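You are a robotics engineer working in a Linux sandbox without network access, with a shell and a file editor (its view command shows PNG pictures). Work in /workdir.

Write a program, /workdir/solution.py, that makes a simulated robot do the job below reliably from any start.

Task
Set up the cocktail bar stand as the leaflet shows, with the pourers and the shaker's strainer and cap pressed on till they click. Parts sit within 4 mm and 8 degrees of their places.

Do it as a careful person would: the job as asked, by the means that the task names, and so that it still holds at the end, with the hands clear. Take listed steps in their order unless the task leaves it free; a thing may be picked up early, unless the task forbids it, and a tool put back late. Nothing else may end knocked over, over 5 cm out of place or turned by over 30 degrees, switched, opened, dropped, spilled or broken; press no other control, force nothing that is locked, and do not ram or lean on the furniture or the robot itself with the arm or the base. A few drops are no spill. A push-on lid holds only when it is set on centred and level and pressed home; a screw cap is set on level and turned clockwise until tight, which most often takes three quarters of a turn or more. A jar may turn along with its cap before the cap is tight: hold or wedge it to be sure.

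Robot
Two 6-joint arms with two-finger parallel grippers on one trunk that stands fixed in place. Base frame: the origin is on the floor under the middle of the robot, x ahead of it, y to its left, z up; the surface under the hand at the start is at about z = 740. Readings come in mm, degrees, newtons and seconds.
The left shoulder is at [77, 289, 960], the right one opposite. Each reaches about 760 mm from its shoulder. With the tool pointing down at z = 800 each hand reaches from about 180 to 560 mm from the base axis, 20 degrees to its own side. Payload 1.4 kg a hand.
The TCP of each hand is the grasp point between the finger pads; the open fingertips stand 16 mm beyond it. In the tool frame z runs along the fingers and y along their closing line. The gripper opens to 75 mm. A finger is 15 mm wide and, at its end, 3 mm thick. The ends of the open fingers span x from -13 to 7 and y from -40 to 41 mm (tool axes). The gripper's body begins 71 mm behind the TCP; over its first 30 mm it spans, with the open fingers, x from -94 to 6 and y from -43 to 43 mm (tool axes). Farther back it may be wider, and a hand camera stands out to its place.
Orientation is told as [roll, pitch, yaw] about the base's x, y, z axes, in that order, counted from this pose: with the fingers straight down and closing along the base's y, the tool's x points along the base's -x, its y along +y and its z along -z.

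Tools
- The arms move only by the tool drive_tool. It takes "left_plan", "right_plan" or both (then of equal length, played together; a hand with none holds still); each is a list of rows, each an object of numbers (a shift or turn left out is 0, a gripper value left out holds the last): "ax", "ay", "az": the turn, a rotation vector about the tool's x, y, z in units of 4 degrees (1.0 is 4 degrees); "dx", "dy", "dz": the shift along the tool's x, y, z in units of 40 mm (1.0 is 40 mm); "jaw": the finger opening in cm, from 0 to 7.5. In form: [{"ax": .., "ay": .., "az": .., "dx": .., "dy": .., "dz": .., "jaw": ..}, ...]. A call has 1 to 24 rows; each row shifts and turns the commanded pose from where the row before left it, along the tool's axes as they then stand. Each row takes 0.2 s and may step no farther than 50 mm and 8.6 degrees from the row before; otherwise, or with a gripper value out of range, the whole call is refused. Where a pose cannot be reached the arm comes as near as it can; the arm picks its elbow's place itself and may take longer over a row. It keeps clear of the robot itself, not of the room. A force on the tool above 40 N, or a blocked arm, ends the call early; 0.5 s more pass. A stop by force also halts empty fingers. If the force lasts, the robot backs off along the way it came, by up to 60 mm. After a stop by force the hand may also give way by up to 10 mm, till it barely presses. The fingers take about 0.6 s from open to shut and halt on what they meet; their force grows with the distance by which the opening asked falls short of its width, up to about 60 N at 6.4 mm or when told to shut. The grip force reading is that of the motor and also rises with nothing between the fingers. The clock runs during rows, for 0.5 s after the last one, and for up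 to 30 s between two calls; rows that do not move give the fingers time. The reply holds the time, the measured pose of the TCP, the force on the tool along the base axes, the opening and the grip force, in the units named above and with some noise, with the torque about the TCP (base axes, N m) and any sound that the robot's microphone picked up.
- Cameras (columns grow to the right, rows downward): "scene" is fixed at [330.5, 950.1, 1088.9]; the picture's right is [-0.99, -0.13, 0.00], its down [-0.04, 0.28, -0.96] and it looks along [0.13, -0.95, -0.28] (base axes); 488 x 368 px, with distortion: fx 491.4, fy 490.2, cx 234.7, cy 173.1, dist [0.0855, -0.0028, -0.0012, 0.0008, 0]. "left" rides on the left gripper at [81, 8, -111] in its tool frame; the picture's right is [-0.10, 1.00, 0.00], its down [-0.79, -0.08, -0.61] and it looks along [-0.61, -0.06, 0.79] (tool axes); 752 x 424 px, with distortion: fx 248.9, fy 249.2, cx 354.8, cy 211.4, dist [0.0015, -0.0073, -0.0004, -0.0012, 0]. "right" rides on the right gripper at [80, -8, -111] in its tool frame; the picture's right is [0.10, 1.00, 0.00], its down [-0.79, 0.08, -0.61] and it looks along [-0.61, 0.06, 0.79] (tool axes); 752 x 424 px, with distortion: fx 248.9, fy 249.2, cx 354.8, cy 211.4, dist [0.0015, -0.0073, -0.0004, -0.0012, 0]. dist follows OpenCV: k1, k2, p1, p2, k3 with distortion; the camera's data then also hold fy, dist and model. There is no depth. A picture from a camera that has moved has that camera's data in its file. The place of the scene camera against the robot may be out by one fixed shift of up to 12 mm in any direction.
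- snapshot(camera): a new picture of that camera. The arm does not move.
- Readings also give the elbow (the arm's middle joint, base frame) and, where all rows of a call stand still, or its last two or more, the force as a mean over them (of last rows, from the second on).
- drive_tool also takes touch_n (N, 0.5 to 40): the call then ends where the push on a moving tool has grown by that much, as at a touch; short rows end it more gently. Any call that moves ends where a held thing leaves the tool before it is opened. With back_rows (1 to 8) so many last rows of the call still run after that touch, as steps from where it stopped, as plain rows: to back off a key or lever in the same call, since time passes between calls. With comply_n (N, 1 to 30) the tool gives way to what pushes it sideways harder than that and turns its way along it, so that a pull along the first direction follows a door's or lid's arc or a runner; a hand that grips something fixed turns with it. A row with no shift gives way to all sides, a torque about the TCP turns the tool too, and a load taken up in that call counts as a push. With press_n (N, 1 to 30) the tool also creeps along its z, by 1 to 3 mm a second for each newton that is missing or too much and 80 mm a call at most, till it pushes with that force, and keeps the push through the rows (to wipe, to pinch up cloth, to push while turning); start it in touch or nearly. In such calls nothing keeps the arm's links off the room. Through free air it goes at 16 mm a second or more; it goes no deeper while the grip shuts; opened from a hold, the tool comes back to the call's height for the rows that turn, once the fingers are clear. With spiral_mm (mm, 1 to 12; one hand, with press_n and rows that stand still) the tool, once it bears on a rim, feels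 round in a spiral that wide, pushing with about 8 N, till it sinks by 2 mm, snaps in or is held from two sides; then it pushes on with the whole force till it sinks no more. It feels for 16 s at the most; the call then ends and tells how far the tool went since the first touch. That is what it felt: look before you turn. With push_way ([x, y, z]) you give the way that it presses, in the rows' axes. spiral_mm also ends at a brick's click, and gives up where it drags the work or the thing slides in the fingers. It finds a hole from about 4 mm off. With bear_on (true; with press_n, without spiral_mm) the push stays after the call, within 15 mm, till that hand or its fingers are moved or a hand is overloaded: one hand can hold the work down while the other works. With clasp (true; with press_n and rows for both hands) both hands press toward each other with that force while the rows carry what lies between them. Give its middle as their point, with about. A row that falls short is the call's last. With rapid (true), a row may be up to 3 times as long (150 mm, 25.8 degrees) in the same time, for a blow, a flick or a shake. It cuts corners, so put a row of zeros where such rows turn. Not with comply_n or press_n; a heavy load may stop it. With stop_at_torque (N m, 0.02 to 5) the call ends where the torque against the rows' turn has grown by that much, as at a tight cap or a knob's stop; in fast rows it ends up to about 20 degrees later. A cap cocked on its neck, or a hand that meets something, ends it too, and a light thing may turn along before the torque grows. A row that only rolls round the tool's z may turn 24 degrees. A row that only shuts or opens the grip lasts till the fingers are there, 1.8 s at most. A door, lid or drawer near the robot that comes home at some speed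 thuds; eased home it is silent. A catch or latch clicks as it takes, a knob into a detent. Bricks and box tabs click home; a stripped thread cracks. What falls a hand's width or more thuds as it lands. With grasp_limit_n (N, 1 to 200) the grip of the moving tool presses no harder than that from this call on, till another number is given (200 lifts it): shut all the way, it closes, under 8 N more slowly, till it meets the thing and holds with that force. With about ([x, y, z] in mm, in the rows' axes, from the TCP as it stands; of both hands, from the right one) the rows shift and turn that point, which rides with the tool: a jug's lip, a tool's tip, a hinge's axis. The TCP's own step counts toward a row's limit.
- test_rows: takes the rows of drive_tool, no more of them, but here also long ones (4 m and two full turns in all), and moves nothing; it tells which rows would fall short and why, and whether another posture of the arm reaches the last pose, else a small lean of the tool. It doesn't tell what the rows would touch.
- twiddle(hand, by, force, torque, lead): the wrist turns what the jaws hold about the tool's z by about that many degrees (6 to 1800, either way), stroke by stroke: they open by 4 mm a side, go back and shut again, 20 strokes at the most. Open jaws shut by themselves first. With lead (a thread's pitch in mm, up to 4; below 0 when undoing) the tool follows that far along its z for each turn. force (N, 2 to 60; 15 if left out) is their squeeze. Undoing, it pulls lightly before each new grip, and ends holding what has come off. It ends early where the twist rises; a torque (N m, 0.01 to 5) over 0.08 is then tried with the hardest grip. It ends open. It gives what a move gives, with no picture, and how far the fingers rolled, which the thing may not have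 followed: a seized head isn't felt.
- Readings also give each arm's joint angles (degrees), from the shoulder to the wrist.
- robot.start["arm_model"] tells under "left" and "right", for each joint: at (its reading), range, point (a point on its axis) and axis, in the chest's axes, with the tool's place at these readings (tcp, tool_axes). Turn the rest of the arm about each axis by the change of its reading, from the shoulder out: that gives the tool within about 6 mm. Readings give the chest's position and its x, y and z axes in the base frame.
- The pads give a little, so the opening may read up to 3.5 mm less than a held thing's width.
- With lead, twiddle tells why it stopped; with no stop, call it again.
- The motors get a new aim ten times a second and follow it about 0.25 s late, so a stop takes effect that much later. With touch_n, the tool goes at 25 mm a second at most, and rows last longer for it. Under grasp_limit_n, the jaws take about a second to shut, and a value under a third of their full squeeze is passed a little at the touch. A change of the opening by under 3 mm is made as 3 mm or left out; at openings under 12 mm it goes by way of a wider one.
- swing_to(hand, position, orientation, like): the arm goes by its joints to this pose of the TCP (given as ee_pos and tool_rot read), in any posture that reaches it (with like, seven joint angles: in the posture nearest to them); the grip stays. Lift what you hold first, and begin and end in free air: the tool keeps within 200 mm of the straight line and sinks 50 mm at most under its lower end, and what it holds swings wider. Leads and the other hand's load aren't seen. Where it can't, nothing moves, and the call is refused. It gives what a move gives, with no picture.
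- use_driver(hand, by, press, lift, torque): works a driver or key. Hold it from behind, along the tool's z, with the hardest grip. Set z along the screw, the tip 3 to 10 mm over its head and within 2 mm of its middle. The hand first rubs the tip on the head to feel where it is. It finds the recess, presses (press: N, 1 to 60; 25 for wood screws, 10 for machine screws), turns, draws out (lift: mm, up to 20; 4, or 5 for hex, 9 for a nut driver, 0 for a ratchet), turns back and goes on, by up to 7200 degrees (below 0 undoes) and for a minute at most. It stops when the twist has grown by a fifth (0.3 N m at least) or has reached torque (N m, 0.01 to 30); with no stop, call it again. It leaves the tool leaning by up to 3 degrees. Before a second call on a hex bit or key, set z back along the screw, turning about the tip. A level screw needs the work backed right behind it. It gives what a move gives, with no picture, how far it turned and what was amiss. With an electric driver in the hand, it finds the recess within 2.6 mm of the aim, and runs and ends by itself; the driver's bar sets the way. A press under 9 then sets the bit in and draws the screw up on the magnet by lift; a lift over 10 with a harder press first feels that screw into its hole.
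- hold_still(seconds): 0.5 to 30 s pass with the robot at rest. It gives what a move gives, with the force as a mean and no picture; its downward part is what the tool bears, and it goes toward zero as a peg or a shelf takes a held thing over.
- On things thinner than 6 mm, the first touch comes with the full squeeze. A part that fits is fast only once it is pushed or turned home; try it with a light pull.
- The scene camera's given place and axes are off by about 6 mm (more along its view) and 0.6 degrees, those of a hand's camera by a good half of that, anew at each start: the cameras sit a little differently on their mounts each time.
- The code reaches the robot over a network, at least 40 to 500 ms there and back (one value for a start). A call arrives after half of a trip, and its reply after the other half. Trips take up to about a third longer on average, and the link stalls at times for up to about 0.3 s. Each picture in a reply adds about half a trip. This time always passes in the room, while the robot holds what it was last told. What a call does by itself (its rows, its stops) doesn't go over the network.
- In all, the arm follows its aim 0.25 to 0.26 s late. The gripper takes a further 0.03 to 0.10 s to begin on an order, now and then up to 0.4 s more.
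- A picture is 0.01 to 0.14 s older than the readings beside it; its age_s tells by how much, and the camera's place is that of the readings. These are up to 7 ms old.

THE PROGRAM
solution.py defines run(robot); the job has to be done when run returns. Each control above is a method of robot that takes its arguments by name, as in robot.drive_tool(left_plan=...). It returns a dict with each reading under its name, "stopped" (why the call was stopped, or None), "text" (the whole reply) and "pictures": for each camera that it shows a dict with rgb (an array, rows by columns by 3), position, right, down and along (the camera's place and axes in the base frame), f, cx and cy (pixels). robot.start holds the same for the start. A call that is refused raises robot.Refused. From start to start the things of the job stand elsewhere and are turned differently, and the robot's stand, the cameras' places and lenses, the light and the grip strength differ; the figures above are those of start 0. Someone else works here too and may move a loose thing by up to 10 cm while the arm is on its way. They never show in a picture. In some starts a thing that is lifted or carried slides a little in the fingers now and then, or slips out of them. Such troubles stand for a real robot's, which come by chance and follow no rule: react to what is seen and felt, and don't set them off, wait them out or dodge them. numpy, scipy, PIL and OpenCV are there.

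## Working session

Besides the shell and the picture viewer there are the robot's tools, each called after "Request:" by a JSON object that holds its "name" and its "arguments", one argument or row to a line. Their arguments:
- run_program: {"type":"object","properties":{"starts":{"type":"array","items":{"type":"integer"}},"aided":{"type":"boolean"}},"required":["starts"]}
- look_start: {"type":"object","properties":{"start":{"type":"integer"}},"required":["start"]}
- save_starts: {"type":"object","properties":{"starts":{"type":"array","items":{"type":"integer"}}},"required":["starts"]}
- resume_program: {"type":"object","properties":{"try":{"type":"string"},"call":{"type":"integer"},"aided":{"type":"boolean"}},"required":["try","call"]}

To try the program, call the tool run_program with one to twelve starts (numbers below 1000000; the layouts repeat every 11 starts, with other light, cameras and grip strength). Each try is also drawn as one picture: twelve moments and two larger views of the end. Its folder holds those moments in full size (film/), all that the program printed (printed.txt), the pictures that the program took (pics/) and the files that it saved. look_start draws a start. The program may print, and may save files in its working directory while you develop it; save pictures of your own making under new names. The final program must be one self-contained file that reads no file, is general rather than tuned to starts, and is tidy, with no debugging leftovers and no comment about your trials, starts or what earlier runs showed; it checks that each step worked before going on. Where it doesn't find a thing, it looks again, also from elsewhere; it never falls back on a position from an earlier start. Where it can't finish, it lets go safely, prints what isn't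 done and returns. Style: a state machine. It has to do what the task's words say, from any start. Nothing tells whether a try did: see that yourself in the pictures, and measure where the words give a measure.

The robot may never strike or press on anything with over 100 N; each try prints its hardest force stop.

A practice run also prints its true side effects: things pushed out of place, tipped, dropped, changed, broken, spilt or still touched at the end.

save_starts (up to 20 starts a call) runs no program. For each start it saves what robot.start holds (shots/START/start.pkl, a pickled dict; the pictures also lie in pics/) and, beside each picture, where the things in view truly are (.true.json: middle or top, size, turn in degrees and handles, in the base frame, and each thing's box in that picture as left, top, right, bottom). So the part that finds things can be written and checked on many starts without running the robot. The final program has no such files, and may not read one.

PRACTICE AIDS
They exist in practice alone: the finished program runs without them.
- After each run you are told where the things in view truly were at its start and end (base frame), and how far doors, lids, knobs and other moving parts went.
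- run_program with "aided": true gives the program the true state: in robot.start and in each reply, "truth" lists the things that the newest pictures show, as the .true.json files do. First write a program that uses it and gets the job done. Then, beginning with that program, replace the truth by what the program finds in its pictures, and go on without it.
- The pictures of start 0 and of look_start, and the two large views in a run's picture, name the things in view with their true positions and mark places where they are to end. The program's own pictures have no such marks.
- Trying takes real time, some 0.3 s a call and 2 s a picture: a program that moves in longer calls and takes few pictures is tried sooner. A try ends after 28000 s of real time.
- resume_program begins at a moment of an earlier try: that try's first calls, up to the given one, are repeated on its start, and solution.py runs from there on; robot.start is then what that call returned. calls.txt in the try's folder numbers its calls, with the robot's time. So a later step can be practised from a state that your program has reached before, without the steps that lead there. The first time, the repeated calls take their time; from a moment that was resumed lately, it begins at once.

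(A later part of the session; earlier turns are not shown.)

```bash
cd /workdir/dev/src; cat f_move.py g_room.py h_plan.py
```

```text
# ---------------------------------------------------------------- driving an arm

class Trouble(Exception):
    """A step went wrong in a way that a fresh look and a new try may mend."""


class Arm:
    """One arm, driven by its joints: `aim` is what the motors are told, `read` is where they have got to."""

    STIFFNESS = np.array([80., 80., 80., 10., 10., 10.])
    SLIP = np.radians([.08, .15, .2, .15, .1, .1])

    def __init__(self, robot, side, calibration):
        self.robot, self.side, self.calibration = robot, side, calibration
        self.take(robot.start)
        self.aim, self.clicks = self.read, 0
        # Each joint trails its aim by a bias, plus its friction in the way it last moved. Both are learnt.
        self.trail = np.radians([(0, .3), (-.3, 1.3), (-.2, .5), (0, .7), (0, .7), (0, .5)])
        self.trail_doubt = np.radians([.1, .4, .25, .25, .2, .2])[:, None, None] ** 2 * np.eye(2)

    def take(self, reply):
        self.reply, self.opening = reply, reply[f'{self.side}_width']
        azimuth, shoulder, _, elbow, pitch, swing, roll = np.radians(reply[f'{self.side}_joint angles'])
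        mirror = -SIGN[self.side]
        self.read = np.array([mirror * azimuth, shoulder, elbow, pitch, mirror * (np.pi / 2 - swing), mirror * roll])
        self.sharpen(reply[f'{self.side}_ee_pos'], read_axes(reply[f'{self.side}_tool_rot']), np.zeros(3), .0005)

    def sharpen(self, place, axes, point, doubt):
        """Readings are rounded; the told place of a point of the tool, with the tool's axes, sharpens the joints'."""
        noise = np.array([.04] * 3 + [.0005] * 3)
        tcp, now, _ = forward(self.side, self.read)
        misfit = np.r_[place - tcp - now @ point, turn_of(axes @ now.T)] / noise
        slope = self.jacobian(point) / noise[:, None]
        self.read = self.read + np.linalg.solve(slope.T @ slope + np.eye(6) / doubt ** 2, slope.T @ misfit)

    def tool(self, read):
        return self.calibration.tool(self.side, self.calibration.flexed(self.side, read))

    def joints_for(self, tcp, axes):
        return self.calibration.joints_for(self.side, tcp, axes)

    @property
    def pose(self):
        return self.calibration.tool(self.side, self.calibration.flexed(self.side, self.read, self.aim - self.read))

    def look(self):
        picture = self.robot.snapshot(camera=self.side)['pictures'][self.side]
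        place, axes = self.calibration.told_mount[self.side]
        self.sharpen(picture['position'], picture_axes(picture) @ axes.T, place, .001)
        view = View(picture, self.side, self.calibration.flexed(self.side, self.read, self.aim - self.read), self.opening)
        self.calibration.pose_view(view)
        view.mask_hand(*self.calibration.mount[self.side])
        view.learn_wood()
        return view

    def rest(self):
        """Make the present reading the aim, which also makes the aim known after a call that ended early."""
        tcp, axes, _ = forward(self.side, self.read)
        self.aim = self.read
        self.take(self.robot.swing_to(hand=self.side, position=tcp.tolist(), like=self.reply[f'{self.side}_joint angles'],
                                      orientation=Rotation.from_matrix(axes @ FINGERS_DOWN).as_euler('xyz', True).tolist()))

    def paced(self, path, step):
        """The path cut into rows of at most `step` mm, and of as much turn as suits that."""
        tcp, axes, _ = forward(self.side, path)
        lengths = np.maximum(norm(np.diff(tcp, axis=0)), 330 * norm(turn_of(axes[:-1].transpose(0, 2, 1) @ axes[1:])))
        along = np.r_[0, np.cumsum(lengths + 1e-6)]
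        marks = np.linspace(0, along[-1], int(along[-1] / step) + 2)[1:]
        return np.column_stack([np.interp(marks, along, joint) for joint in path.T])

    def drive(self, aims, jaw=None, **options):
        """Play one row for each aim."""
        aims = np.vstack([self.paced(np.array(pair), 44) for pair in zip([self.aim, *aims], aims)])
        tcp, axes, _ = forward(self.side, np.vstack([self.aim, aims]))
        back = axes[:-1].transpose(0, 2, 1)
        steps = np.c_[apply(back, np.diff(tcp, axis=0)) / 40, np.degrees(turn_of(back @ axes[1:])) / 4]
        rows = [dict(zip(('dx', 'dy', 'dz', 'ax', 'ay', 'az'), step)) for step in steps.tolist()]
        if jaw is not None:
            rows[0]['jaw'] = float(np.clip(jaw, 0, 75)) / 10
        for first in range(0, len(rows), 24):
            self.take(self.robot.drive_tool(**{f'{self.side}_plan': rows[first:first + 24]}, **options))
            self.clicks += 'click' in self.reply['text']
            why = self.reply['stopped'] or next((key for key in self.reply if 'reach' in key), None)
            if why:
                self.rest()
                raise Trouble(f'the {self.side} arm stopped: {why}')
        self.aim = aims[-1]

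    def relax(self):
        """Stop pushing on whatever the tool touches."""
        self.drive([self.read + self.trail[:, 0]])

    def place_of(self, point):
        tcp, axes = self.pose
        return tcp + axes @ point

    def set_jaw(self, opening, **options):
        self.drive([self.aim], opening, **options)

    def with_friction(self, path):
        """The aims that make the joints follow `path`, and the way in which each joint moved last."""
        bias, friction = self.trail.T
        way, aims = np.clip((self.aim - self.read - bias) / friction, -1, 1), []
        for before, now in zip([self.read, *path], path):
            way = np.clip(way + (now - before) / .002, -1, 1)
            aims.append(now + bias + way * friction)
        return aims, way

    def learn_friction(self, way, moved):
        for k in np.flatnonzero(moved & (np.abs(way) == 1)):
            row, doubt = np.array([1., way[k]]), self.trail_doubt[k] + np.diag([.001, .0005]) ** 2
            gain = doubt @ row / (row @ doubt @ row + .005 ** 2)
            self.trail[k] += gain * np.clip(self.aim[k] - self.read[k] - row @ self.trail[k], -.012, .012)
            self.trail_doubt[k] = doubt - np.outer(gain, row @ doubt)
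        self.trail[:, 1] = self.trail[:, 1].clip(.003, .045)

    def follow(self, corners, step, jaw=None, free=True):
        """Go by the joints through the corners, easing into each. `free` says that nothing will be touched."""
        path, before = [], self.read
        for start, end in zip([self.read, *corners], corners):
            rows = self.paced(start + np.linspace(0, 1, 20)[:, None] * (end - start), step)
            path += [*rows[:-1], end + .25 * (np.vstack([start, rows])[-2] - end), end]
        self.trace(np.array(path), jaw, free)

    def loading(self, force, point):
        """How far the aims must lie beyond the joints for `point` of the tool to push with `force`."""
        return force @ self.jacobian(point)[:3] / 1000 / self.STIFFNESS

    def trace(self, path, jaw=None, free=True, load=0.):
        if not joint_room(path).min() > -1:
            raise Trouble(f'a move is out of the {self.side} arm\'s reach')
        aims, way = self.with_friction(path)
        aims = np.array(aims) + load
        before = np.vstack([self.read, path])[max(len(path) - 4, 0)]
        self.drive(aims, jaw)
        if free:
            self.learn_friction(way, way * (self.read - before) > .01)

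    def line(self, tcp, axes, step, pivot=np.zeros(3)):
        """Readings along a straight move of `pivot`, a point in the tool's frame."""
        start, start_axes = self.tool(self.read)
        rotation = turn_of(axes @ start_axes.T)
        first, last = start + start_axes @ pivot, tcp + axes @ pivot
        share = np.linspace(0, 1, int(max(norm(last - first), 200 * norm(rotation)) / step) + 2)[1:, None]
        axes = turn(share * rotation) @ start_axes
        return self.joints_for(first + share * (last - first) - axes @ pivot, axes)

    def slide(self, tcp, axes, step=8, jaw=None, free=True, pivot=np.zeros(3)):
        self.trace(self.line(tcp, axes, step, pivot), jaw, free)

    def lift(self, height, step=8):
        tcp, axes = self.tool(self.read)
        self.slide(tcp + height * UP, axes, step, free=False)

    def jacobian(self, point):
        """How a point of the tool shifts (mm) and the tool turns with each joint."""
        tcp, axes, _ = forward(self.side, self.read + 1e-5 * np.eye(7, 6))
        place = tcp + axes @ point
        return np.c_[place[:6] - place[6], turn_of(axes[:6] @ axes[6].T)].T / 1e-5

    def settle(self, tcp, axes, point=np.zeros(3), within=(1., 1., 2., .03, .03, .03), tries=8):
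        """Nudge the joints until `point` of the tool is where this pose has it. Gives what is left, in tolerances."""
        for count in range(tries + 1):
            now, now_axes = self.pose
            error = np.r_[tcp + axes @ point - now - now_axes @ point, turn_of(axes @ now_axes.T)] / within
            if norm(error) < 1 or count == tries:
                return norm(error)
            slope = self.jacobian(point) / np.array(within)[:, None]
            # Few joints should move, since each one that does may slip too far.
            choices = []
            for moving in np.mgrid[(slice(2),) * 6].reshape(6, -1).T[1:]:
                used = slope * moving
                change = np.linalg.solve(used.T @ used + np.eye(6) / .03 ** 2, used.T @ error)
                choices.append((norm(error - used @ change) ** 2 + ((used * self.SLIP) ** 2).sum(), change))
            change = min(choices, key=lambda choice: choice[0])[1]
            bias, friction = self.trail.T
            way, lag = np.sign(change), self.aim - self.read - bias
            self.drive([self.read + bias + np.where(way, way * np.maximum(way * lag, .85 * friction) + .8 * change, .8 * lag)])


# ---------------------------------------------------------------- keeping clear

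# The robot's own body, with the margin that the robot keeps from it.
PLATFORM = Board((400, 862, 92), {}).put(-28, 0, 0, floor=777)
ARM_POSTS = [Body(Shape([(0, 65), (170, 65)]), arm_base(side) - 105 * UP) for side in SIGN]
FAR = 40.


def clearance(solids, side, joints, tcp, axes, balls):
    """For each pose, the least distance (up to FAR) from the hand's balls to the solids, and to the table."""
    links = forward(side, joints)[2][:, 1:]
    centres = np.concatenate([tcp[:, None] + balls[:, :3] @ axes.transpose(0, 2, 1), links], 1)
    radii = np.r_[balls[:, 3], 48, 42]
    gaps = np.full(len(tcp), FAR)
    for solid in solids:
        pose, ball = np.nonzero(((centres - solid.middle) ** 2).sum(-1) < (solid.reach + FAR + radii) ** 2)
        np.minimum.at(gaps, pose, solid.distance(centres[pose, ball]) - radii[ball])
    return gaps, (centres[..., 2] - radii).min(1) - TABLE


def find_path(arm, goal, solids, balls, held=None):
    """Corners of a joint path that keeps clear, with a margin that grows away from its ends."""
    ends = np.array([arm.read, goal])
    end_tcp, end_axes = arm.tool(ends)
    end_gaps, end_heights = clearance(solids, arm.side, ends, end_tcp, end_axes, balls)

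    def cost(paths):
        share = np.linspace(0, 1, 36 // (paths.shape[1] - 1) + 1)[1:, None]
        joints = (paths[:, :-1, None] * (1 - share) + paths[:, 1:, None] * share).reshape(-1, 6)
        tcp, axes = arm.tool(joints)
        gaps, heights = clearance(solids, arm.side, joints, tcp, axes, balls)
        away = tcp[:, None] - end_tcp
        short = ((end_gaps - 1 + .25 * norm(away)).min(1).clip(None, 30) - gaps).clip(0)
        # Away from its ends a path also clears a part that may have been moved since it was seen.
        short += .4 * ((end_heights - 2 + .8 * norm(away[..., :2])).min(1).clip(None, 115) - heights).clip(0)
        if held is not None:
            short += 100 * ((end_axes @ held.axis)[:, 2].min() - .1 - (axes @ held.axis)[:, 2]).clip(0)
        short = short.reshape(len(paths), -1)
        return short.max(1) + short.mean(1), norm(np.diff(paths, axis=1) * [1, 1, 1, .5, .5, .3]).sum(1)

    best, (least, _) = ends, cost(ends[None])
    least = least[0]
    mean, spread = np.array([[0, 0, 60., 0]] * 2), np.array([[40, 40, 50, .15]] * 2)
    for _ in range(6):
        if least < 1:
            break
        offsets = mean + spread * RNG.normal(size=(50, 2, 4))
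        axes = turn((offsets[..., 3:] * end_axes[:, :, 1]).reshape(-1, 3)).reshape(-1, 2, 3, 3) @ end_axes
        corners = arm.joints_for(end_tcp + offsets[..., :3], axes)
        good = joint_room(corners).min(1) > 2
        if not good.any():
            mean, spread = .7 * mean, 1.2 * spread
            continue
        paths = np.array([[ends[0], *pair, ends[1]] for pair in corners[good]])
        short, length = cost(paths)
        order = np.argsort(short + length)
        if short[order[0]] < least:
            best, least = paths[order[0]], short[order[0]]
        mean = offsets[good][order[:5]].mean(0)
    if least > 15:
        raise Trouble(f'no clear way for the {arm.side} arm')
    return best[1:]


# ---------------------------------------------------------------- choosing how to hold a part

SPINS = turn(np.radians(np.arange(0, 360, 10))[:, None] * UP)


class Grip:
    """A way to hold a part: the part in the tool's frame, its width between the pads, and a penalty."""

    def __init__(self, held, width, penalty, spare=9.):
        self.held, self.width, self.penalty = held, width, penalty
        self.opening = min(width + 2 * spare, 75)
        self.balls = hand_balls(self.opening)

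    def holding(self, held):
        """The same grip, with the part as it has come to sit in it."""
        return Grip(held, self.width, 0., (self.opening - self.width) / 2)

    def poses(self, body, spins=SPINS):
        """The tool's poses that hold `body` so, for each spin about the body's axis."""
        axes = body.axes @ spins @ self.held.axes.T
        return body.foot - axes @ self.held.foot, axes


def side_grip(shape, height, lean, penalty, pad=(-3., 0., 7.), spare=9.):
    """The pads on the part's sides at `height`, the fingers leaning by `lean` degrees from its axis."""
    down = np.array([np.sin(np.radians(lean)), 0, np.cos(np.radians(lean))])
    width = 2 * shape.radius_at(height + np.arange(-8, 9)).max()
    return Grip(Body(shape, pad + height * down, -down, np.cross([0, 1, 0], down)), width, penalty, spare)


def end_grip(shape, sign, penalty):
    """The pads on the two ends of a short part."""
    axis = np.array([0., sign, 0.])
    return Grip(Body(shape, [0, 0, 10.5] - axis * shape.length / 2, axis, (1, 0, 0)), shape.length, penalty)


class Spot:
    """Where a part is or may be put: its body there, how far it must rise to be free, and what takes it up."""

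    def __init__(self, body, rise, hole=None, base=None):
        self.body, self.rise, self.hole, self.base = body, rise, hole, base


def hover_height(spot, grip, axes):
    """How far the open hand must rise from its grip to be above the part."""
    top = (spot.body.at([0, spot.body.shape.length])[:, 2] + spot.body.shape.radius * norm(spot.body.axis[:2])).max()
    return np.maximum(top - (spot.body.foot - axes @ grip.held.foot)[..., 2] + 28, 30)


def awkwardness(arm, tcp, axes, rise, balls, solids):
    """For each tool pose, how awkward it is to come down to it from `rise` higher; infinite where the arm can't."""
    tcp, axes = tcp + np.array([0, .35, 1])[:, None, None] * rise * UP, np.array([axes] * 3)
    joints = arm.joints_for(tcp, axes)
    room = joint_room(joints).min(0)
    good = (room > 2) & (axes[0, :, 2, 2] < -.15)
    costs = np.full(len(good), np.inf)
    if good.any():
        gap, height = clearance(solids, arm.side, joints[:, good].reshape(-1, 6), tcp[:, good].reshape(-1, 3),
                                axes[:, good].reshape(-1, 3, 3), balls)
        gap, height = gap.reshape(3, -1).min(0), height.reshape(3, -1).min(0)
        posture = (joints[0, good, 4] / 1.) ** 2 + (joints[0, good, 5] / 1.8) ** 2 + 30 * axes[0, good, 2, 1] ** 2
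        tightness = 14 / gap.clip(2) + 4 * (2 - gap).clip(0) + 2 * (2 - height).clip(0) + 6 * (-height).clip(0)
        costs[good] = np.where((gap > -4) & (height > -2.5), 12 / room[good] + tightness + posture, np.inf)
    return costs


def stance_costs(arm, grip, spot, solids):
    """For each spin, the cost of taking or leaving a part at a spot."""
    tcp, axes = grip.poses(spot.body)
    rise = np.maximum(hover_height(spot, grip, axes), spot.rise)[:, None]
    return awkwardness(arm, tcp, axes, rise, grip.balls, solids) + grip.penalty / 2


def fingertip_grips(arm, body, solids):
    """A grip at any slant on the collar of a lying pourer, for fetching it out of a tight corner."""
    collar, balls = body.at(17.5), hand_balls(37)

    def costs(axes, depth):
        skew = np.degrees(np.arcsin(np.abs(axes[..., 1] @ body.axis).clip(0, 1)))
        penalty = 3 + (skew / 14) ** 2 + (depth - 10.5) ** 2 / 2 + 1000 * (skew > 50)
        return awkwardness(arm, collar - depth[:, None] * axes[..., 2], axes, 40, balls, solids) + penalty, penalty, skew

    axes = turn(RNG.normal(0, .3, (6000, 1)) * heading(RNG.uniform(0, 7, 6000))) @ tool_axes(
        np.arctan2(*(collar - arm_base(arm.side))[1::-1]) + RNG.uniform(-2.2, 2.2, 6000), RNG.uniform(-.3, .9, 6000))
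    depth = RNG.uniform(10.5, 13, 6000)
    for spread in (.08, .04, .02):
        best = np.argsort(costs(axes, depth)[0])[:8]
        axes = np.vstack([axes[best], turn(RNG.normal(0, spread, (400, 3))) @ np.repeat(axes[best], 50, axis=0)])
        depth = np.r_[depth[best], np.repeat(depth[best], 50) + RNG.normal(0, .4, 400)].clip(10, 13)
    cost, penalty, skew = costs(axes, depth)
    return [Grip(body.seen_from(collar - depth[k] * axes[k, :, 2], axes[k]), 20 + .15 * skew[k], 2 * penalty[k], 8.5 - .075 * skew[k])
            for k in np.argsort(cost)[:1] if cost[k] < 1000]


class Route:
    """The cheapest chain of picks and puts that gets a part to its seat, by way of spare spots if need be."""

    STEP = 8.

    def __init__(self, arms, grips, spots, solids, labelled):
        """The first spot is the seat. A labelled part must face the same way as the seat's body does."""
        self.ways = [(arm, grip) for arm in arms for grip in grips]
        self.spots, self.solids = spots, solids
        costs = np.array([self.table(spot) for spot in spots])
        turns = np.arange(len(SPINS))
        self.plus, self.minus = (turns[:, None] + turns) % len(turns), (turns[:, None] - turns) % len(turns)
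        # to_go[spot, k]: the cost from a part at that spot with its front at spin k; in_hand[way, k] likewise.
        self.to_go = np.full((len(spots), len(turns)), np.inf)
        self.to_go[0, :1 if labelled else None] = 0
        for _ in range(4):
            self.in_hand = (costs[:, :, None] + self.to_go[:, None, self.plus]).min((0, 3))
            self.to_go[1:] = self.STEP + (costs[1:, :, None] + self.in_hand[:, self.minus]).min((1, 3))

    def table(self, spot):
        return np.array([stance_costs(arm, grip, spot, self.solids) for arm, grip in self.ways])

    def first_pick(self, spot, noise=0.):
        """Cost, arm, grip and spin for taking the part where it is."""
        costs = self.table(spot) + self.in_hand[:, self.minus[0]]
        way, spin = np.unravel_index((costs + noise * RNG.random(costs.shape)).argmin(), costs.shape)
        return costs[way, spin], *self.ways[way], SPINS[spin]

    def next_put(self, arm, grip):
        """Cost, spot and spin for a part that is held by `grip`, whose front is the part's."""
        costs = np.array([stance_costs(arm, grip, spot, self.solids) for spot in self.spots]) + self.to_go
        spot, spin = np.unravel_index(costs.argmin(), costs.shape)
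        return costs[spot, spin], self.spots[spot], SPINS[spin]
```

```bash
cd /workdir/dev/src; cat i_world.py j_handle.py k_job.py
```

```text
# ---------------------------------------------------------------- what the robot knows of the table

# Tool poses of the left arm (x, y, z, yaw, lean), high above all parts; the right arm's are their mirror images.
PARK = (230, 540, 990, 20, 10)
FIRST_LOOKS = [(420, 520, 960, -20, 12), (560, 230, 965, -25, 25), (440, 300, 950, -75, 0), (440, 120, 960, -10, 12),
               (400, 40, 960, 45, 20), (270, 60, 970, -20, 0), (330, 200, 990, -20, 35), (280, 300, 950, -60, -10)]
OPEN_HAND = hand_balls(75)


def own_pose(side, x, y, z, yaw, lean):
    return np.array([x, SIGN[side] * y, z], float), tool_axes(SIGN[side] * np.radians(yaw), np.radians(lean))


class Part:
    """A part that has been found. `seat` names the step whose place it has taken."""

    def __init__(self, kind, body):
        self.kind, self.body, self.seat, self.clicked = kind, body, None, False


class World:
    def __init__(self, robot):
        self.stand = Board(STAND_SIZE, STAND_HOLES, STAND_RINGS)
        self.calibration = Calibration(robot.start, self.stand)
        self.arms = [Arm(robot, side, self.calibration) for side in SIGN]
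        self.fixtures, self.parts, self.lenses = [], [], {}
        self.rack = self.leaflet = self.active = self.area = None

    def solids(self, but=None):
        return self.fixtures + [part.body for part in self.parts if part is not but]

    def seated(self, name):
        return next((part for part in self.parts if part.seat == name), None)

    def obstacles(self, but=None):
        return self.solids(but) + [PLATFORM] + ARM_POSTS

    def use(self, arm):
        """Only one arm is over the table at a time."""
        if self.active not in (None, arm):
            self.travel(self.active, *own_pose(self.active.side, *PARK), jaw=75)
        self.active = arm

    def travel(self, arm, tcp, axes, part=None, held=None, jaw=None):
        """Go to a pose by a clear way. `held` is `part` in the tool's frame."""
        self.use(arm)
        balls = hand_balls(max(arm.opening, jaw or 0))
        if held is not None:
            balls = np.vstack([balls, held.balls()])
        arm.follow(find_path(arm, arm.joints_for(tcp, axes), self.obstacles(part), balls, held), 40 if held is None else 24, jaw)

    # ------------------------------------------------------------ looking

    def fit_stand(self, view, but=None, held=None):
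        """How the stand, with the parts that are seated on it, lies in a view."""
        riders = [part.body for part in self.parts if part.seat and part is not but]
        others = [solid for solid in self.solids(but)[1:] if solid not in riders]
        if held is not None:
            others.append(held.carried(*self.calibration.tool(view.side, view.joints)))
        return self.calibration.fit_stand(view, riders, others)

    def viewpoints(self, targets, count, earlier=(), distances=(190, 280), arms=None, sides=None):
        """Arms and tool poses that together show the target points best, given the earlier views."""
        choices = []
        for arm in arms or self.arms:
            aim = targets[RNG.integers(len(targets), size=1500)]
            yaw = np.arctan2(*(aim - arm_base(arm.side)).T[1::-1]) + RNG.uniform(-1.9, 1.9, len(aim))
            axes = tool_axes(yaw, RNG.uniform(-.2, .8, len(aim)))
            eye = aim - RNG.uniform(*distances, (len(aim), 1)) * (axes @ unit(np.array([-.27, 0, 1])))
            place, mount = self.calibration.mount[arm.side]
            tcp = eye - axes @ place
            joints = arm.joints_for(tcp, axes)
            good = np.flatnonzero((joint_room(joints) > 4) & (sides is None or sides(eye)))[:200]
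            good = good[np.minimum(*clearance(self.obstacles(), arm.side, joints[good], tcp[good], axes[good], OPEN_HAND)) > 30]
            good = good[~hidden_by(self.solids(), eye[good], aim[good] + 32 * unit(eye - aim)[good])]
            for k in good:
                lens = self.lenses[arm.side]
                lens.eye, lens.axes = eye[k], axes[k] @ mount
                choices.append((arm, tcp[k], axes[k], eye[k], view_weight(lens, targets)))
        if not choices:
            return []
        eyes, weights = np.array([choice[3] for choice in choices]), np.array([choice[4] for choice in choices])
        cover = sum((view_weight(view, targets) for view in earlier), np.full(len(targets), .5))
        worth, chosen = np.array([1 + .2 * (choice[0] is self.active) for choice in choices]), []
        for _ in range(count):
            best = (worth * (1 / cover - 1 / (cover + weights)).sum(1)).argmax()
            chosen.append(choices[best][:3])
            cover = cover + weights[best]
            worth *= np.minimum(norm(eyes - eyes[best]) / 120, 1)
        return sorted(chosen, key=lambda choice: (choice[0] is not self.active, choice[0].side, choice[1][1] * -SIGN[choice[0].side]))

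    def look_at(self, targets, count, **options):
        views = []
        for arm, tcp, axes in self.viewpoints(targets, count, **options):
            self.travel(arm, tcp, axes, jaw=75)
            views.append(arm.look())
        return views

    def calibrate(self, views):
        """Learn from each view that shows the stand, beginning with those that show it best."""
        def shown(view):
            points = self.stand.edges(view.eye)[0]
            return (view.shows(points) / norm(points - view.eye)).sum()

        rest = sorted(views, key=shown, reverse=True)
        for _ in range(2):
            for view in list(rest):
                self.calibration.pose_view(view)
                twist, information, found = self.fit_stand(view)
                if found > .4:
                    self.calibration.add(view, twist, information)
                    self.calibration.update(3 if len(self.calibration.sightings[view.side]) < 3 else 1)
                    rest.remove(view)
                view.cache.clear()
        self.calibration.update()
        for view in views:
            self.calibration.pose_view(view)

    def survey(self):
        """Learn the arms' errors, and find the stand, the rack, the leaflet and the parts."""
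        views = []
        self.use(self.arms[1])
        for arm in self.arms:
            arm.rest()
        for arm in self.arms:
            for pose in FIRST_LOOKS:
                self.travel(arm, *own_pose(arm.side, *pose), jaw=75)
                views.append(arm.look())
            self.calibration.fit_mount(views[-len(FIRST_LOOKS):])
            for view in views[-len(FIRST_LOOKS):]:
                view.mask_hand(*self.calibration.mount[arm.side])
                self.calibration.pose_view(view)
            self.lenses[arm.side] = copy.copy(views[-1])
        self.calibration.guess_stand(views)
        self.calibrate(views)
        if min(map(len, self.calibration.sightings.values())) < 3:
            raise Trouble('the stand was not found')
        self.rack, self.leaflet = find_rack(views, self.stand), find_leaflet(views, self.stand)
        self.fixtures = [self.stand, self.rack, self.leaflet, *find_bystanders(views, self.stand)]
        self.area = (170, 800), tuple(self.stand.origin[1] + np.array([-620, 620]))
        cells = self.free_cells(self.area, 24)
        more = self.look_at(cells, 14, earlier=views, distances=(260, 330), sides=lambda eye: eye[:, 2] > 1000)
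        self.calibrate(more)
        self.find(KINDS.values(), views + more, self.area)
        return views + more

    def free_cells(self, area, step):
        """Points just over the table in front of the leaflet."""
        cells = np.mgrid[slice(*area[0], step), slice(*area[1], step), TABLE + 15:TABLE + 16].reshape(3, -1).T
        reach = np.min([norm(cells - arm_base(side)) for side in SIGN], axis=0)
        return cells[(reach < 740) & (self.leaflet.local(cells)[:, 2] > 10 - 200 * (np.abs(self.leaflet.local(cells)[:, 1]) > 220))]

    def missing(self, kind):
        return kind.count - sum(part.kind is kind for part in self.parts)

    def find(self, kinds, views, area, fallen=False, share=.5):
        """Add the parts of these kinds that the views show, as long as some are missing."""
        searches = [(kind, lying) for kind in kinds for lying in (False, True) if fallen or lying == kind.lies]
        for score, kind, body in sorted(find_parts(views, searches, area, self.fixtures), key=lambda found: -found[0] / found[1].sure):
            balls = body.balls()[:, :3]
            free = all(solid.distance(balls[balls[:, 2] > TABLE + 26 * (kind.floor > TABLE)]).min(initial=9) > 0
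                       for solid in self.solids())
            behind = self.leaflet.local(body.foot)[2] < 0 and abs(self.leaflet.local(body.foot)[1]) < 220
            if self.missing(kind) and score > share * kind.sure and free and not behind:
                if kind.shape.labelled:
                    body = find_label(views, body, kind.colour, self.solids())
                self.parts.append(Part(kind, body))
                self.parts[-1].score = score  #dbg


# ---------------------------------------------------------------- picking up

def side_grips(shape, height, leans, best=15, **options):
    return [side_grip(shape, height, lean, min(((lean - best) / 22) ** 2, 4), **options) for lean in leans]


LOW_PAD = (-1., 0., 10.)
LEANS = (-20, -10, 0, 10, 20, 30, 40, 47)
GRIPS = {BOTTLE: side_grips(BOTTLE, 42, LEANS),
         JAR: side_grips(JAR, 42, LEANS),
         TIN: side_grips(TIN, 84, (*LEANS, 53)),
         JIGGER: side_grips(JIGGER, 46, LEANS),
         STRAINER: side_grips(STRAINER, 40, LEANS, pad=LOW_PAD),
         CAP: side_grips(CAP, 14, LEANS, pad=LOW_PAD),
         MUDDLER: side_grips(MUDDLER, 129, LEANS),
         STIRRER: side_grips(STIRRER, 140.5, LEANS),
         PICK: side_grips(PICK, 80, LEANS, spare=7),
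         POURER: side_grips(POURER, 17.5, (62, 70, 78), best=66, pad=(-3., 0., 10.), spare=8)
         + side_grips(POURER, 17.5, (90, 105, 120, 135), best=100, pad=LOW_PAD, spare=8)
         + side_grips(POURER, 17.5, (-90, -75, -60, -45), best=-80, pad=LOW_PAD, spare=8)
         + [end_grip(POURER, sign, 8) for sign in (1, -1)]}
PRESSING_GRIPS = {POURER: side_grips(POURER, 19, LEANS[2:-1], pad=LOW_PAD), STRAINER: GRIPS[STRAINER][2:-1], CAP: GRIPS[CAP][2:-1]}
PADS = np.array([-3., 0., 7.])


def refit_loose(world, part, view, loose=1.):
    """Where a resting part is in a close view, and how well its outline was found there."""
    body, solids = part.body, world.solids(part)
    standing = body.axis[2] > .7
    tilt = .03 if standing and body.shape.profile[0, 1] < 6 else .004 if standing else .02
    spread = spread_along(np.eye(3), [tilt, tilt, .15], [4 * loose, 4 * loose, .7])
    pivot = body.at(np.max(part.kind.heights))
    body, _, found = fit_body(view, body, spread, pivot, lambda points: hidden_by(solids, view.eye, points), (4, 3, 2, 1.2))
    return body, found


def refit_held(arm, held, view, loose=1.):
    """Where a part sits in the hand, in the tool's frame."""
    view = view.like(view.rgb)
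    view.eye, view.axes = arm.calibration.mount[arm.side]
    spread = spread_along(np.eye(3), loose * np.array([.01, .03 if held.shape.radius > 9 else .005, .02]), loose * np.array([1.5, .5, 1.5]))
    held, _, found = fit_body(view, held, spread, PADS, lambda points: behind_hand(view.opening, view.eye, points), (3, 2, 1.2))
    return held, found


def nearest_pose(grip, body, axes, step=1e-6):
    """Of the poses that hold `body` by this grip, in spins of `step`, the one that is turned least from `axes`."""
    spin = body.axes.T @ axes @ grip.held.axes
    return grip.poses(body, turn(round(np.arctan2(spin[1, 0] - spin[0, 1], spin[0, 0] + spin[1, 1]) / step) * step * UP))


def find_place(world, part, spot, held, view):
    """The body that the held part will be at its spot, where this view shows that."""
    body = spot.body
    if spot.hole or spot.base:
        twist, _, found = world.fit_stand(view, part, held)
        say('    stand', body.twisted(twist, world.stand.origin).foot - body.foot, round(found, 2))  #dbg
        twist = twist * (found > .3)
        body = body.moved(shift=body.twisted(twist, world.stand.origin).foot - body.foot)
    if spot.base:
        base = spot.base.body.moved(shift=body.foot - spot.body.foot)
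        others = [held.carried(*world.calibration.tool(view.side, view.joints))]
        others += [solid for solid in world.solids(part) if solid is not spot.base.body]
        top = base.at(base.shape.length)
        seen, _, found = fit_body(view, base, spread_along(np.eye(3), [.005] * 3, [1.2, 1.2, .5]), top,
                                  lambda points: hidden_by(others, view.eye, points), (2, 1.2))
        say('    base', seen.at(base.shape.length) - top, round(found, 2))  #dbg
        keep(view, 'base_' + part.kind.name, body=seen)  #dbg
        body = body.moved(shift=(seen.at(base.shape.length) - top) * (found > .2))
    return body


def entry_path(arm, held, axes, mouth, entry, way):
    """Readings and pushes that lower a foot's leading edge past a rim, draw it against the wall and right it."""
    high = 3 + held.shape.profile[0, 1] * np.sin(entry.tilt)
    rows = np.cumsum([0, 3, 2, 5, 5, 2] if entry.tilt else [0, 2, 1, 1, 1, 1])
    keys = [(-entry.short, high, entry.tilt, 0), (-entry.short, 0, entry.tilt, 0), (-entry.short, -1, entry.tilt, 1),
            (entry.drag, -2, entry.tilt, 1), (entry.drag, -4, 0, 1), (0, -6, 0, 1)]
    ahead, height, tilt, push = (np.interp(np.arange(rows[-1] + 1), rows, key)[:, None] for key in np.array(keys).T)
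    axes = turn(tilt * np.cross(UP, way)) @ axes
    return mouth + ahead * way + height * UP - axes @ held.foot, axes, entry.push * push


# ---------------------------------------------------------------- the job

class Entry:
    """How a foot goes past a rim: tilted, set down `short` of the middle, pushed lightly and drawn on by `drag`."""

    def __init__(self, tilt, short, drag, push):
        self.tilt, self.short, self.drag, self.push = np.radians(tilt), short, drag, push


WELL, COVER, CORK, PIN = Entry(8, 3, 8, 4), Entry(8, -3, -8, 3), Entry(0, 0, 0, 1), Entry(0, 0, 0, 0)


class Step:
    """One part to seat: in a hole of the stand, or on the part of an earlier step. `depth` is how far it sinks."""

    def __init__(self, name, kind, entry, depth, base=None, squeeze=200):
        self.name, self.kind, self.entry, self.depth, self.base, self.squeeze = name, KINDS[kind], entry, depth, base, squeeze


STEPS = [*(Step(colour, colour, WELL, 14) for colour in ('orange', 'green', 'red')),
         *(Step(f'{colour} pourer', 'pourer', CORK, 12, colour) for colour in ('orange', 'green', 'red')),
         Step('tin', 'tin', WELL, 14), Step('strainer', 'strainer', COVER, 10, 'tin'), Step('cap', 'cap', COVER, 12, 'strainer'),
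         Step('jigger', 'jigger', WELL, 10), Step('jar', 'jar', WELL, 14),
         Step('stirrer', 'stirrer', PIN, 20), Step('muddler', 'muddler', WELL, 20),
         *(Step(hole, 'pick', PIN, 20) for hole in PICK_HOLES)]


def hole_spot(world, hole, step):
    return Spot(Body(step.kind.shape, world.stand.hole(hole) - step.depth * UP, UP, -world.stand.axes[:, 0]), step.depth + 12, hole)


def seat_of(world, step):
    if step.base is None:
        return hole_spot(world, step.name, step)
    base = world.seated(step.base)
    return Spot(Body(step.kind.shape, base.body.at(base.body.shape.length - step.depth)), step.depth + 12, base=base)


def present_spot(part):
    return Spot(part.body, 32 if part.body.axis[2] > .7 and part.body.foot[2] > TABLE + 2 else 15)


def spare_spots(world, step, part):
    """Places where a part can wait for a new grip: bare table near the arms, or the other pick holes."""
    if step.kind.shape is PICK:
        return [hole_spot(world, hole, step) for hole in PICK_HOLES if hole != step.name and not world.seated(hole)]
    x, y, _ = world.stand.origin
    cells = world.free_cells(((max(x - 250, 240), 480), (y - 480, y + 480)), 20)
    room = np.min([solid.distance(cells) for solid in world.solids(part)], axis=0) - step.kind.shape.radius
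    reach = np.array([norm((cells - arm_base(side))[:, :2]) for side in SIGN])
    spots = []
    for off in (np.abs(reach[0] - 330), np.abs(reach[1] - 330), reach.max(0) - 330):
        worth = np.minimum(room, 90) - .4 * off - 1000 * (room < 30)
        for _ in range(2):
            x, y, _ = cells[worth.argmax()]
            worth -= 100 * (norm(cells[:, :2] - [x, y]) < 90)
            if step.kind.floor == TABLE and not step.kind.lies:
                spots.append(Spot(step.kind.standing(x, y), 15))
            if part.body.axis[2] < .7:
                spots += [Spot(step.kind.lying(x, y, yaw), 15) for yaw in np.radians(np.arange(0, 360, 30))]
    return [spot for spot in spots if min(solid.distance(spot.body.balls()[:, :3]).min() for solid in world.solids(part)) > 15]
```

```bash
cd /workdir/dev; cat src/l_machine.py; cat harness.py x7.py use.sh build.py
```

```text
class Job:
    """The state machine. Each state is a method that does one thing, checks it, and names the next state."""

    def __init__(self, robot):
        self.world = World(robot)
        self.steps = list(STEPS)
        self.step = self.part = self.route = self.arm = self.grip = self.spot = self.axes = self.place = None
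        self.attempts = 0

    def survey(self):
        self.world.survey()
        return self.choose

    def is_done(self, step):
        part = self.world.seated(step.name)
        return part is not None and (part.clicked or step.base is None)

    def choose(self):
        world = self.world
        self.step = step = next((step for step in self.steps if not self.is_done(step)), None)
        if step is None:
            return None
        self.part = world.seated(step.name)
        if self.part:
            return self.regrip
        return self.plan

    def plan(self):
        world, step, shape = self.world, self.step, self.step.kind.shape
        seat, plans = seat_of(world, step), []
        for part in world.parts:
            if part.kind is step.kind and not part.seat:
                route = Route(world.arms, GRIPS[shape], [seat], world.obstacles(part), shape.labelled)
                plans.append((*route.first_pick(present_spot(part)), route, part))
        for *_, part in sorted(plans, key=lambda plan: plan[0]):
            if min(plan[0] for plan in plans) > 14:
                solids, grips = world.obstacles(part), list(GRIPS[shape])
                if step.kind.lies:
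                    grips += [grip for arm in world.arms for grip in fingertip_grips(arm, part.body, solids)]
                route = Route(world.arms, grips, [seat, *spare_spots(world, step, part)], solids, shape.labelled)
                plans.append((*route.first_pick(present_spot(part)), route, part))
        cost, self.arm, self.grip, spin, self.route, self.part = min(plans, key=lambda plan: plan[0])
        say(step.name, 'cost', round(cost, 1), self.arm.side, 'axis', self.grip.held.axis, 'at', self.part.body.middle)  #dbg
        if not np.isfinite(cost):
            raise Trouble('no way to bring the part to its seat')
        self.axes = self.grip.poses(self.part.body, spin)[1]
        return self.take

    def regrip(self):
        world, part = self.world, self.part
        route = Route(world.arms, PRESSING_GRIPS[part.kind.shape], [seat_of(world, self.step)], world.obstacles(part), False)
        cost, self.arm, self.grip, spin = route.first_pick(Spot(part.body, 0))
        say('  regrip cost', round(cost, 1), self.arm.side, 'axis', self.grip.held.axis)  #dbg
        self.axes = self.grip.poses(part.body, spin)[1]
        return self.take

    def take(self):
        world, arm, part, grip = self.world, self.arm, self.part, self.grip
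        spot = present_spot(part)
        hover = hover_height(spot, grip, self.axes)
        tcp, axes = nearest_pose(grip, part.body, self.axes)
        world.travel(arm, tcp + hover * UP, axes, jaw=grip.opening)
        view = arm.look()
        body, found = refit_loose(world, part, view)
        say('  refit', body.middle - part.body.middle, ang(body.axes @ part.body.axes.T), round(found, 2), truth(part.kind, body))  #dbg
        keep(view, 'pre_' + part.kind.name, body=body, was=part.body)  #dbg
        part.body = body
        tcp, axes = nearest_pose(grip, body, axes)
        arm.slide(tcp + (hover - 12) * UP, axes, 4)
        arm.slide(tcp + 2 * UP, axes, 6, free=False)
        arm.settle(tcp, axes, PADS, (1.2, 1.2, 1.5, .025, .025, .04), 4)
        say('  at grip', *perr(arm, tcp, axes, PADS))  #dbg
        arm.set_jaw(0, grasp_limit_n=self.step.squeeze)
        say('  closed', arm.opening, grip.width)  #dbg
        if abs(arm.opening - grip.width) > 6:
            raise Trouble('the fingers did not close on the part')
        held = body.seen_from(*arm.pose)
        self.grip = grip.holding(held.moved(shift=[0, -held.at((PADS - held.foot) @ held.axis)[1] * (abs(held.axis[1]) < .9), 0]))
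        if part.seat:
            return self.press
        arm.lift(spot.rise + 5, 5)
        self.look_in_hand('held')
        return self.carry

    def look_in_hand(self, tag):
        view = self.arm.look()
        held, found = refit_held(self.arm, self.grip.held, view)
        say('  ', tag, held.foot - self.grip.held.foot, ang(held.axes @ self.grip.held.axes.T), round(found, 2), truth(self.part.kind, held.carried(*self.arm.pose)))  #dbg
        keep(view, tag + '_' + self.part.kind.name, held=held, was=self.grip.held, mount=self.arm.calibration.mount[self.arm.side])  #dbg
        self.grip = self.grip.holding(held)
        return view

    def carry(self):
        world, arm = self.world, self.arm
        cost, self.spot, spin = self.route.next_put(arm, self.grip)
        say('  put cost', round(cost, 1), self.spot.hole, self.spot.body.foot)  #dbg
        if not np.isfinite(cost):
            raise Trouble('no spot for the part in this grip')
        tcp, self.axes = self.grip.poses(self.spot.body, spin)
        world.travel(arm, tcp + self.spot.rise * UP, self.axes, self.part, self.grip.held)
        self.attempts = 0
        return self.insert if self.spot.hole or self.spot.base else self.set_down

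    def sight_place(self, tag):
        view = self.look_in_hand(tag)
        self.place = find_place(self.world, self.part, self.spot, self.grip.held, view)
        self.axes = nearest_pose(self.grip, self.place, self.axes, 2 * np.pi if self.place.shape.labelled else 1e-6)[1]

    def insert(self):
        arm, step = self.arm, self.step
        self.attempts += 1
        if self.attempts > 5:
            raise Trouble('the part does not go in')
        self.sight_place('over')
        held, mouth = self.grip.held, self.place.at(step.depth)
        way = unit(self.axes[:, 0] * [1, 1, 0])
        paths = [entry_path(arm, held, self.axes, mouth, step.entry, sign * way) for sign in (1, -1)]
        tcp, axes, pushes = max(paths, key=lambda path: min(joint_room(arm.joints_for(*path[:2])).min(), 8))
        arm.slide(tcp[0], axes[0], 4, pivot=held.foot)
        arm.settle(tcp[0], axes[0], held.foot, (1., 1., 2., .03, .03, .05) if step.entry.tilt else (.7, .7, 1.5, .04, .04, .08), 3 if step.entry.tilt else 8)
        say('  start', *perr(arm, tcp[0], axes[0], held.foot))  #dbg
        arm.trace(arm.joints_for(tcp[1:], axes[1:]), free=False, load=pushes[1:] * arm.loading(-UP, held.foot))
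        self.sight_place('try')
        foot = arm.place_of(self.grip.held.foot) - self.place.at(step.depth)
        say('  end', foot, 'clicks', arm.clicks, arm.reply[arm.side + '_contact_force'])  #dbg
        if foot[2] < -3.5:
            return self.lower
        arm.relax()
        arm.lift(10 - foot[2], 4)
        return self.insert

    def lower(self):
        arm, held = self.arm, self.grip.held
        tcp = self.place.foot - self.axes @ held.foot
        arm.trace(arm.line(tcp - 4 * UP, self.axes, 3, held.foot), free=False, load=arm.loading(-self.step.entry.push * UP, held.foot))
        self.sight_place('down')
        say('  down', arm.place_of(self.grip.held.foot) - self.place.at(self.step.depth), arm.reply[arm.side + '_contact_force'])  #dbg
        if self.spot is self.route.spots[0]:
            self.part.seat = self.step.name
        self.part.body = self.spot.body
        return self.press if self.spot.base and self.grip.held.axis[2] < -.7 else self.release

    def press(self):
        arm, clicks = self.arm, self.arm.clicks
        point = self.grip.held.foot
        start, load = arm.read, arm.loading(-UP, point)
        for force in (6, 12, 18, 24, 30):
            arm.drive([arm.read + arm.trail[:, 0] + share * force * load for share in (.9, 1, 1)])
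            say('  press', force, arm.place_of(point) - self.part.body.foot, arm.reply[arm.side + '_contact_force'], arm.clicks)  #dbg
            if arm.clicks > clicks:
                break
        self.part.clicked = True
        return self.release

    def set_down(self):
        arm = self.arm
        self.look_in_hand('over')
        tcp, axes = nearest_pose(self.grip, self.spot.body, self.axes)
        arm.slide(tcp + 4 * UP, axes, 4)
        arm.slide(tcp - 2 * UP, axes, 2, free=False)
        self.part.body = self.grip.held.carried(*arm.pose)
        say('  set down', self.part.body.foot - self.spot.body.foot, self.part.body.axis)  #dbg
        return self.release

    def release(self):
        arm, part = self.arm, self.part
        arm.relax()
        arm.set_jaw(self.grip.opening)
        arm.lift(hover_height(Spot(part.body, 0), self.grip, arm.pose[1]), 6)
        view = arm.look()
        body, found = refit_loose(self.world, part, view, .5)
        say('  left', body.foot - part.body.foot, ang(body.axes @ part.body.axes.T), round(found, 2), truth(part.kind, body))  #dbg
        keep(view, 'left_' + part.kind.name, body=body, was=part.body)  #dbg
        if not part.seat:
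            part.body = body
        return self.choose
import sys,os,pickle,time,traceback
sys.path.insert(0,'/workdir/dev')
from sol import *
import sol
np.set_printoptions(precision=1,suppress=True,linewidth=170)
class Proxy:
    def __init__(s,robot): s._r=robot;s.n=0;s.start=robot.start;s.Refused=robot.Refused;s.log=[];s.truth={};s.clock=0;s.note(robot.start)
    def note(s,r):
        s.clock=r.get('clock',s.clock);s.last_truth=r.get('truth') or getattr(s,'last_truth',None)
    def __getattr__(s,k):
        if k.startswith('_'): raise AttributeError(k)
        f=getattr(s._r,k)
        def call(**kw):
            s.n+=1;r=f(**kw);s.note(r)
            if k!='snapshot':
                ex={a:b for a,b in r.items() if b and not any(w in a for w in ('ee_pos','tool_rot','contact_force','wrist_torque','width','joint angles','elbow','chest','truth','text','pictures','clock','allow','gripper_force','mean'))}
                if ex: print('   ! call',s.n,k,ex)
            return r
        return call
class Pk(pickle.Pickler):
    def persistent_id(s,o):
        if isinstance(o,Proxy): return 'robot'
        if isinstance(o,Kind): return 'K'+o.name
        if isinstance(o,Shape): return next(('S'+k.name for k in KINDS.values() if k.shape is o),None)
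def dump(o,name):
    with open(name,'wb') as f: Pk(f).dump(o)
def undump(name,robot=None):
    u=pickle.Unpickler(open(name,'rb'));u.persistent_load=lambda i: robot if i=='robot' else KINDS[i[1:]] if i[0]=='K' else KINDS[i[1:]].shape
    return u.load()
def checkpoint(R,o,tag):
    dump((R.n,o),f'cp_{tag}.pkl');print(f'CHECKPOINT {tag} call {R.n} clock {R.clock}')
def restore(R,run,tag):
    R.n,o=undump(f'/workdir/runs/{run}/cp_{tag}.pkl',R);return o
def keep(view,tag,**extra):
    v=copy.copy(view);v.cache={};v.__dict__.update(extra);os.makedirs('views',exist_ok=True);keep.n+=1
    dump(v,f'views/{keep.n:03d}_{tag}.pkl')
keep.n=0
def tkind(n): return n.split()[0] if 'bottle' in n else n.split()[-1]
def truth_of(R,kind,near=None):
    L=[t for t in R.last_truth or [] if tkind(t['name'])==kind]
    if near is not None: L=sorted(L,key=lambda t:norm(np.array(t['centre'])-near))[:1]
    return [(t['centre'],'tilt',t['tilt'],'yaw',t['yaw'],t['foot_top_z']) for t in L]

def ang(R): return np.degrees(turn_of(R))
def perr(arm,tcp,axes,point=np.zeros(3)):
    p,A=arm.pose;return (p+A@point-tcp-axes@point).round(1),ang(A@axes.T).round(1)
def truth(kind,body):
    L=[t for t in truth.R.last_truth or [] if tkind(t['name'])==kind.name]
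    if not L: return ''
    t=min(L,key=lambda t:norm(np.array(t['centre'])-body.middle));return f"T{(np.array(t['centre'])-body.middle).round().astype(int).tolist()} z{t['foot_top_z']} tilt{t['tilt']} yaw{t['yaw']}"
def say(*a): print(*a)
for _k in ('ang','perr','truth','say','keep'): setattr(sol,_k,globals()[_k])
class Pk(Pk):
    def persistent_id(s,o):
        if isinstance(o,Step): return 'T'+o.name
        return super().persistent_id(o)
def undump(name,robot=None):
    u=pickle.Unpickler(open(name,'rb'));u.persistent_load=lambda i: robot if i=='robot' else KINDS[i[1:]] if i[0]=='K' else next(s for s in STEPS if s.name==i[1:]) if i[0]=='T' else KINDS[i[1:]].shape
    return u.load()
def proxy(robot): truth.R=Proxy(robot);return truth.R
def resume(R,run,n):
    R.n,(job,state)=undump(f'/workdir/runs/{run}/cps/{n}.pkl',R);return job,getattr(job,state)
def mark(R,job,state):
    os.makedirs('cps',exist_ok=True);dump((R.n,(job,state.__name__)),f'cps/{R.n}.pkl');print(f'[{R.n} {R.clock:.0f}s] {state.__name__}')
from harness import *
def run(robot):
    R=proxy(robot);job=Job(R);state=job.survey
    while state:
        if state.__name__ not in('choose',): mark(R,job,state)
        try: state=state()
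        except Trouble as e:
            print('TROUBLE',e);arm=job.arm;arm.relax();arm.set_jaw(min(arm.opening+16,75));arm.lift(60)
            job.steps=[s for s in job.steps if s is not job.step and not (s.base and s.base==job.step.name)]
            if job.step.name=='tin': job.steps=[s for s in job.steps if s.name!='cap']
            job.part.seat='lost';state=job.choose
#!/bin/bash
cd /workdir/dev && python3 build.py && python3 -c "import $1" && printf "import sys\nsys.path.insert(0,'/workdir/dev')\nfrom $1 import run\n# $(date)\n" > ../solution.py
import glob,os
_s=''.join(open(f).read() for f in sorted(glob.glob('/workdir/dev/src/[a-z]_*.py')))
if not os.path.exists('/workdir/dev/sol.py') or open('/workdir/dev/sol.py').read()!=_s:
    open(f'/tmp/sol{os.getpid()}.py','w').write(_s);os.system(f'cp /tmp/sol{os.getpid()}.py /workdir/dev/.sol{os.getpid()} && mv /workdir/dev/.sol{os.getpid()} /workdir/dev/sol.py')
```

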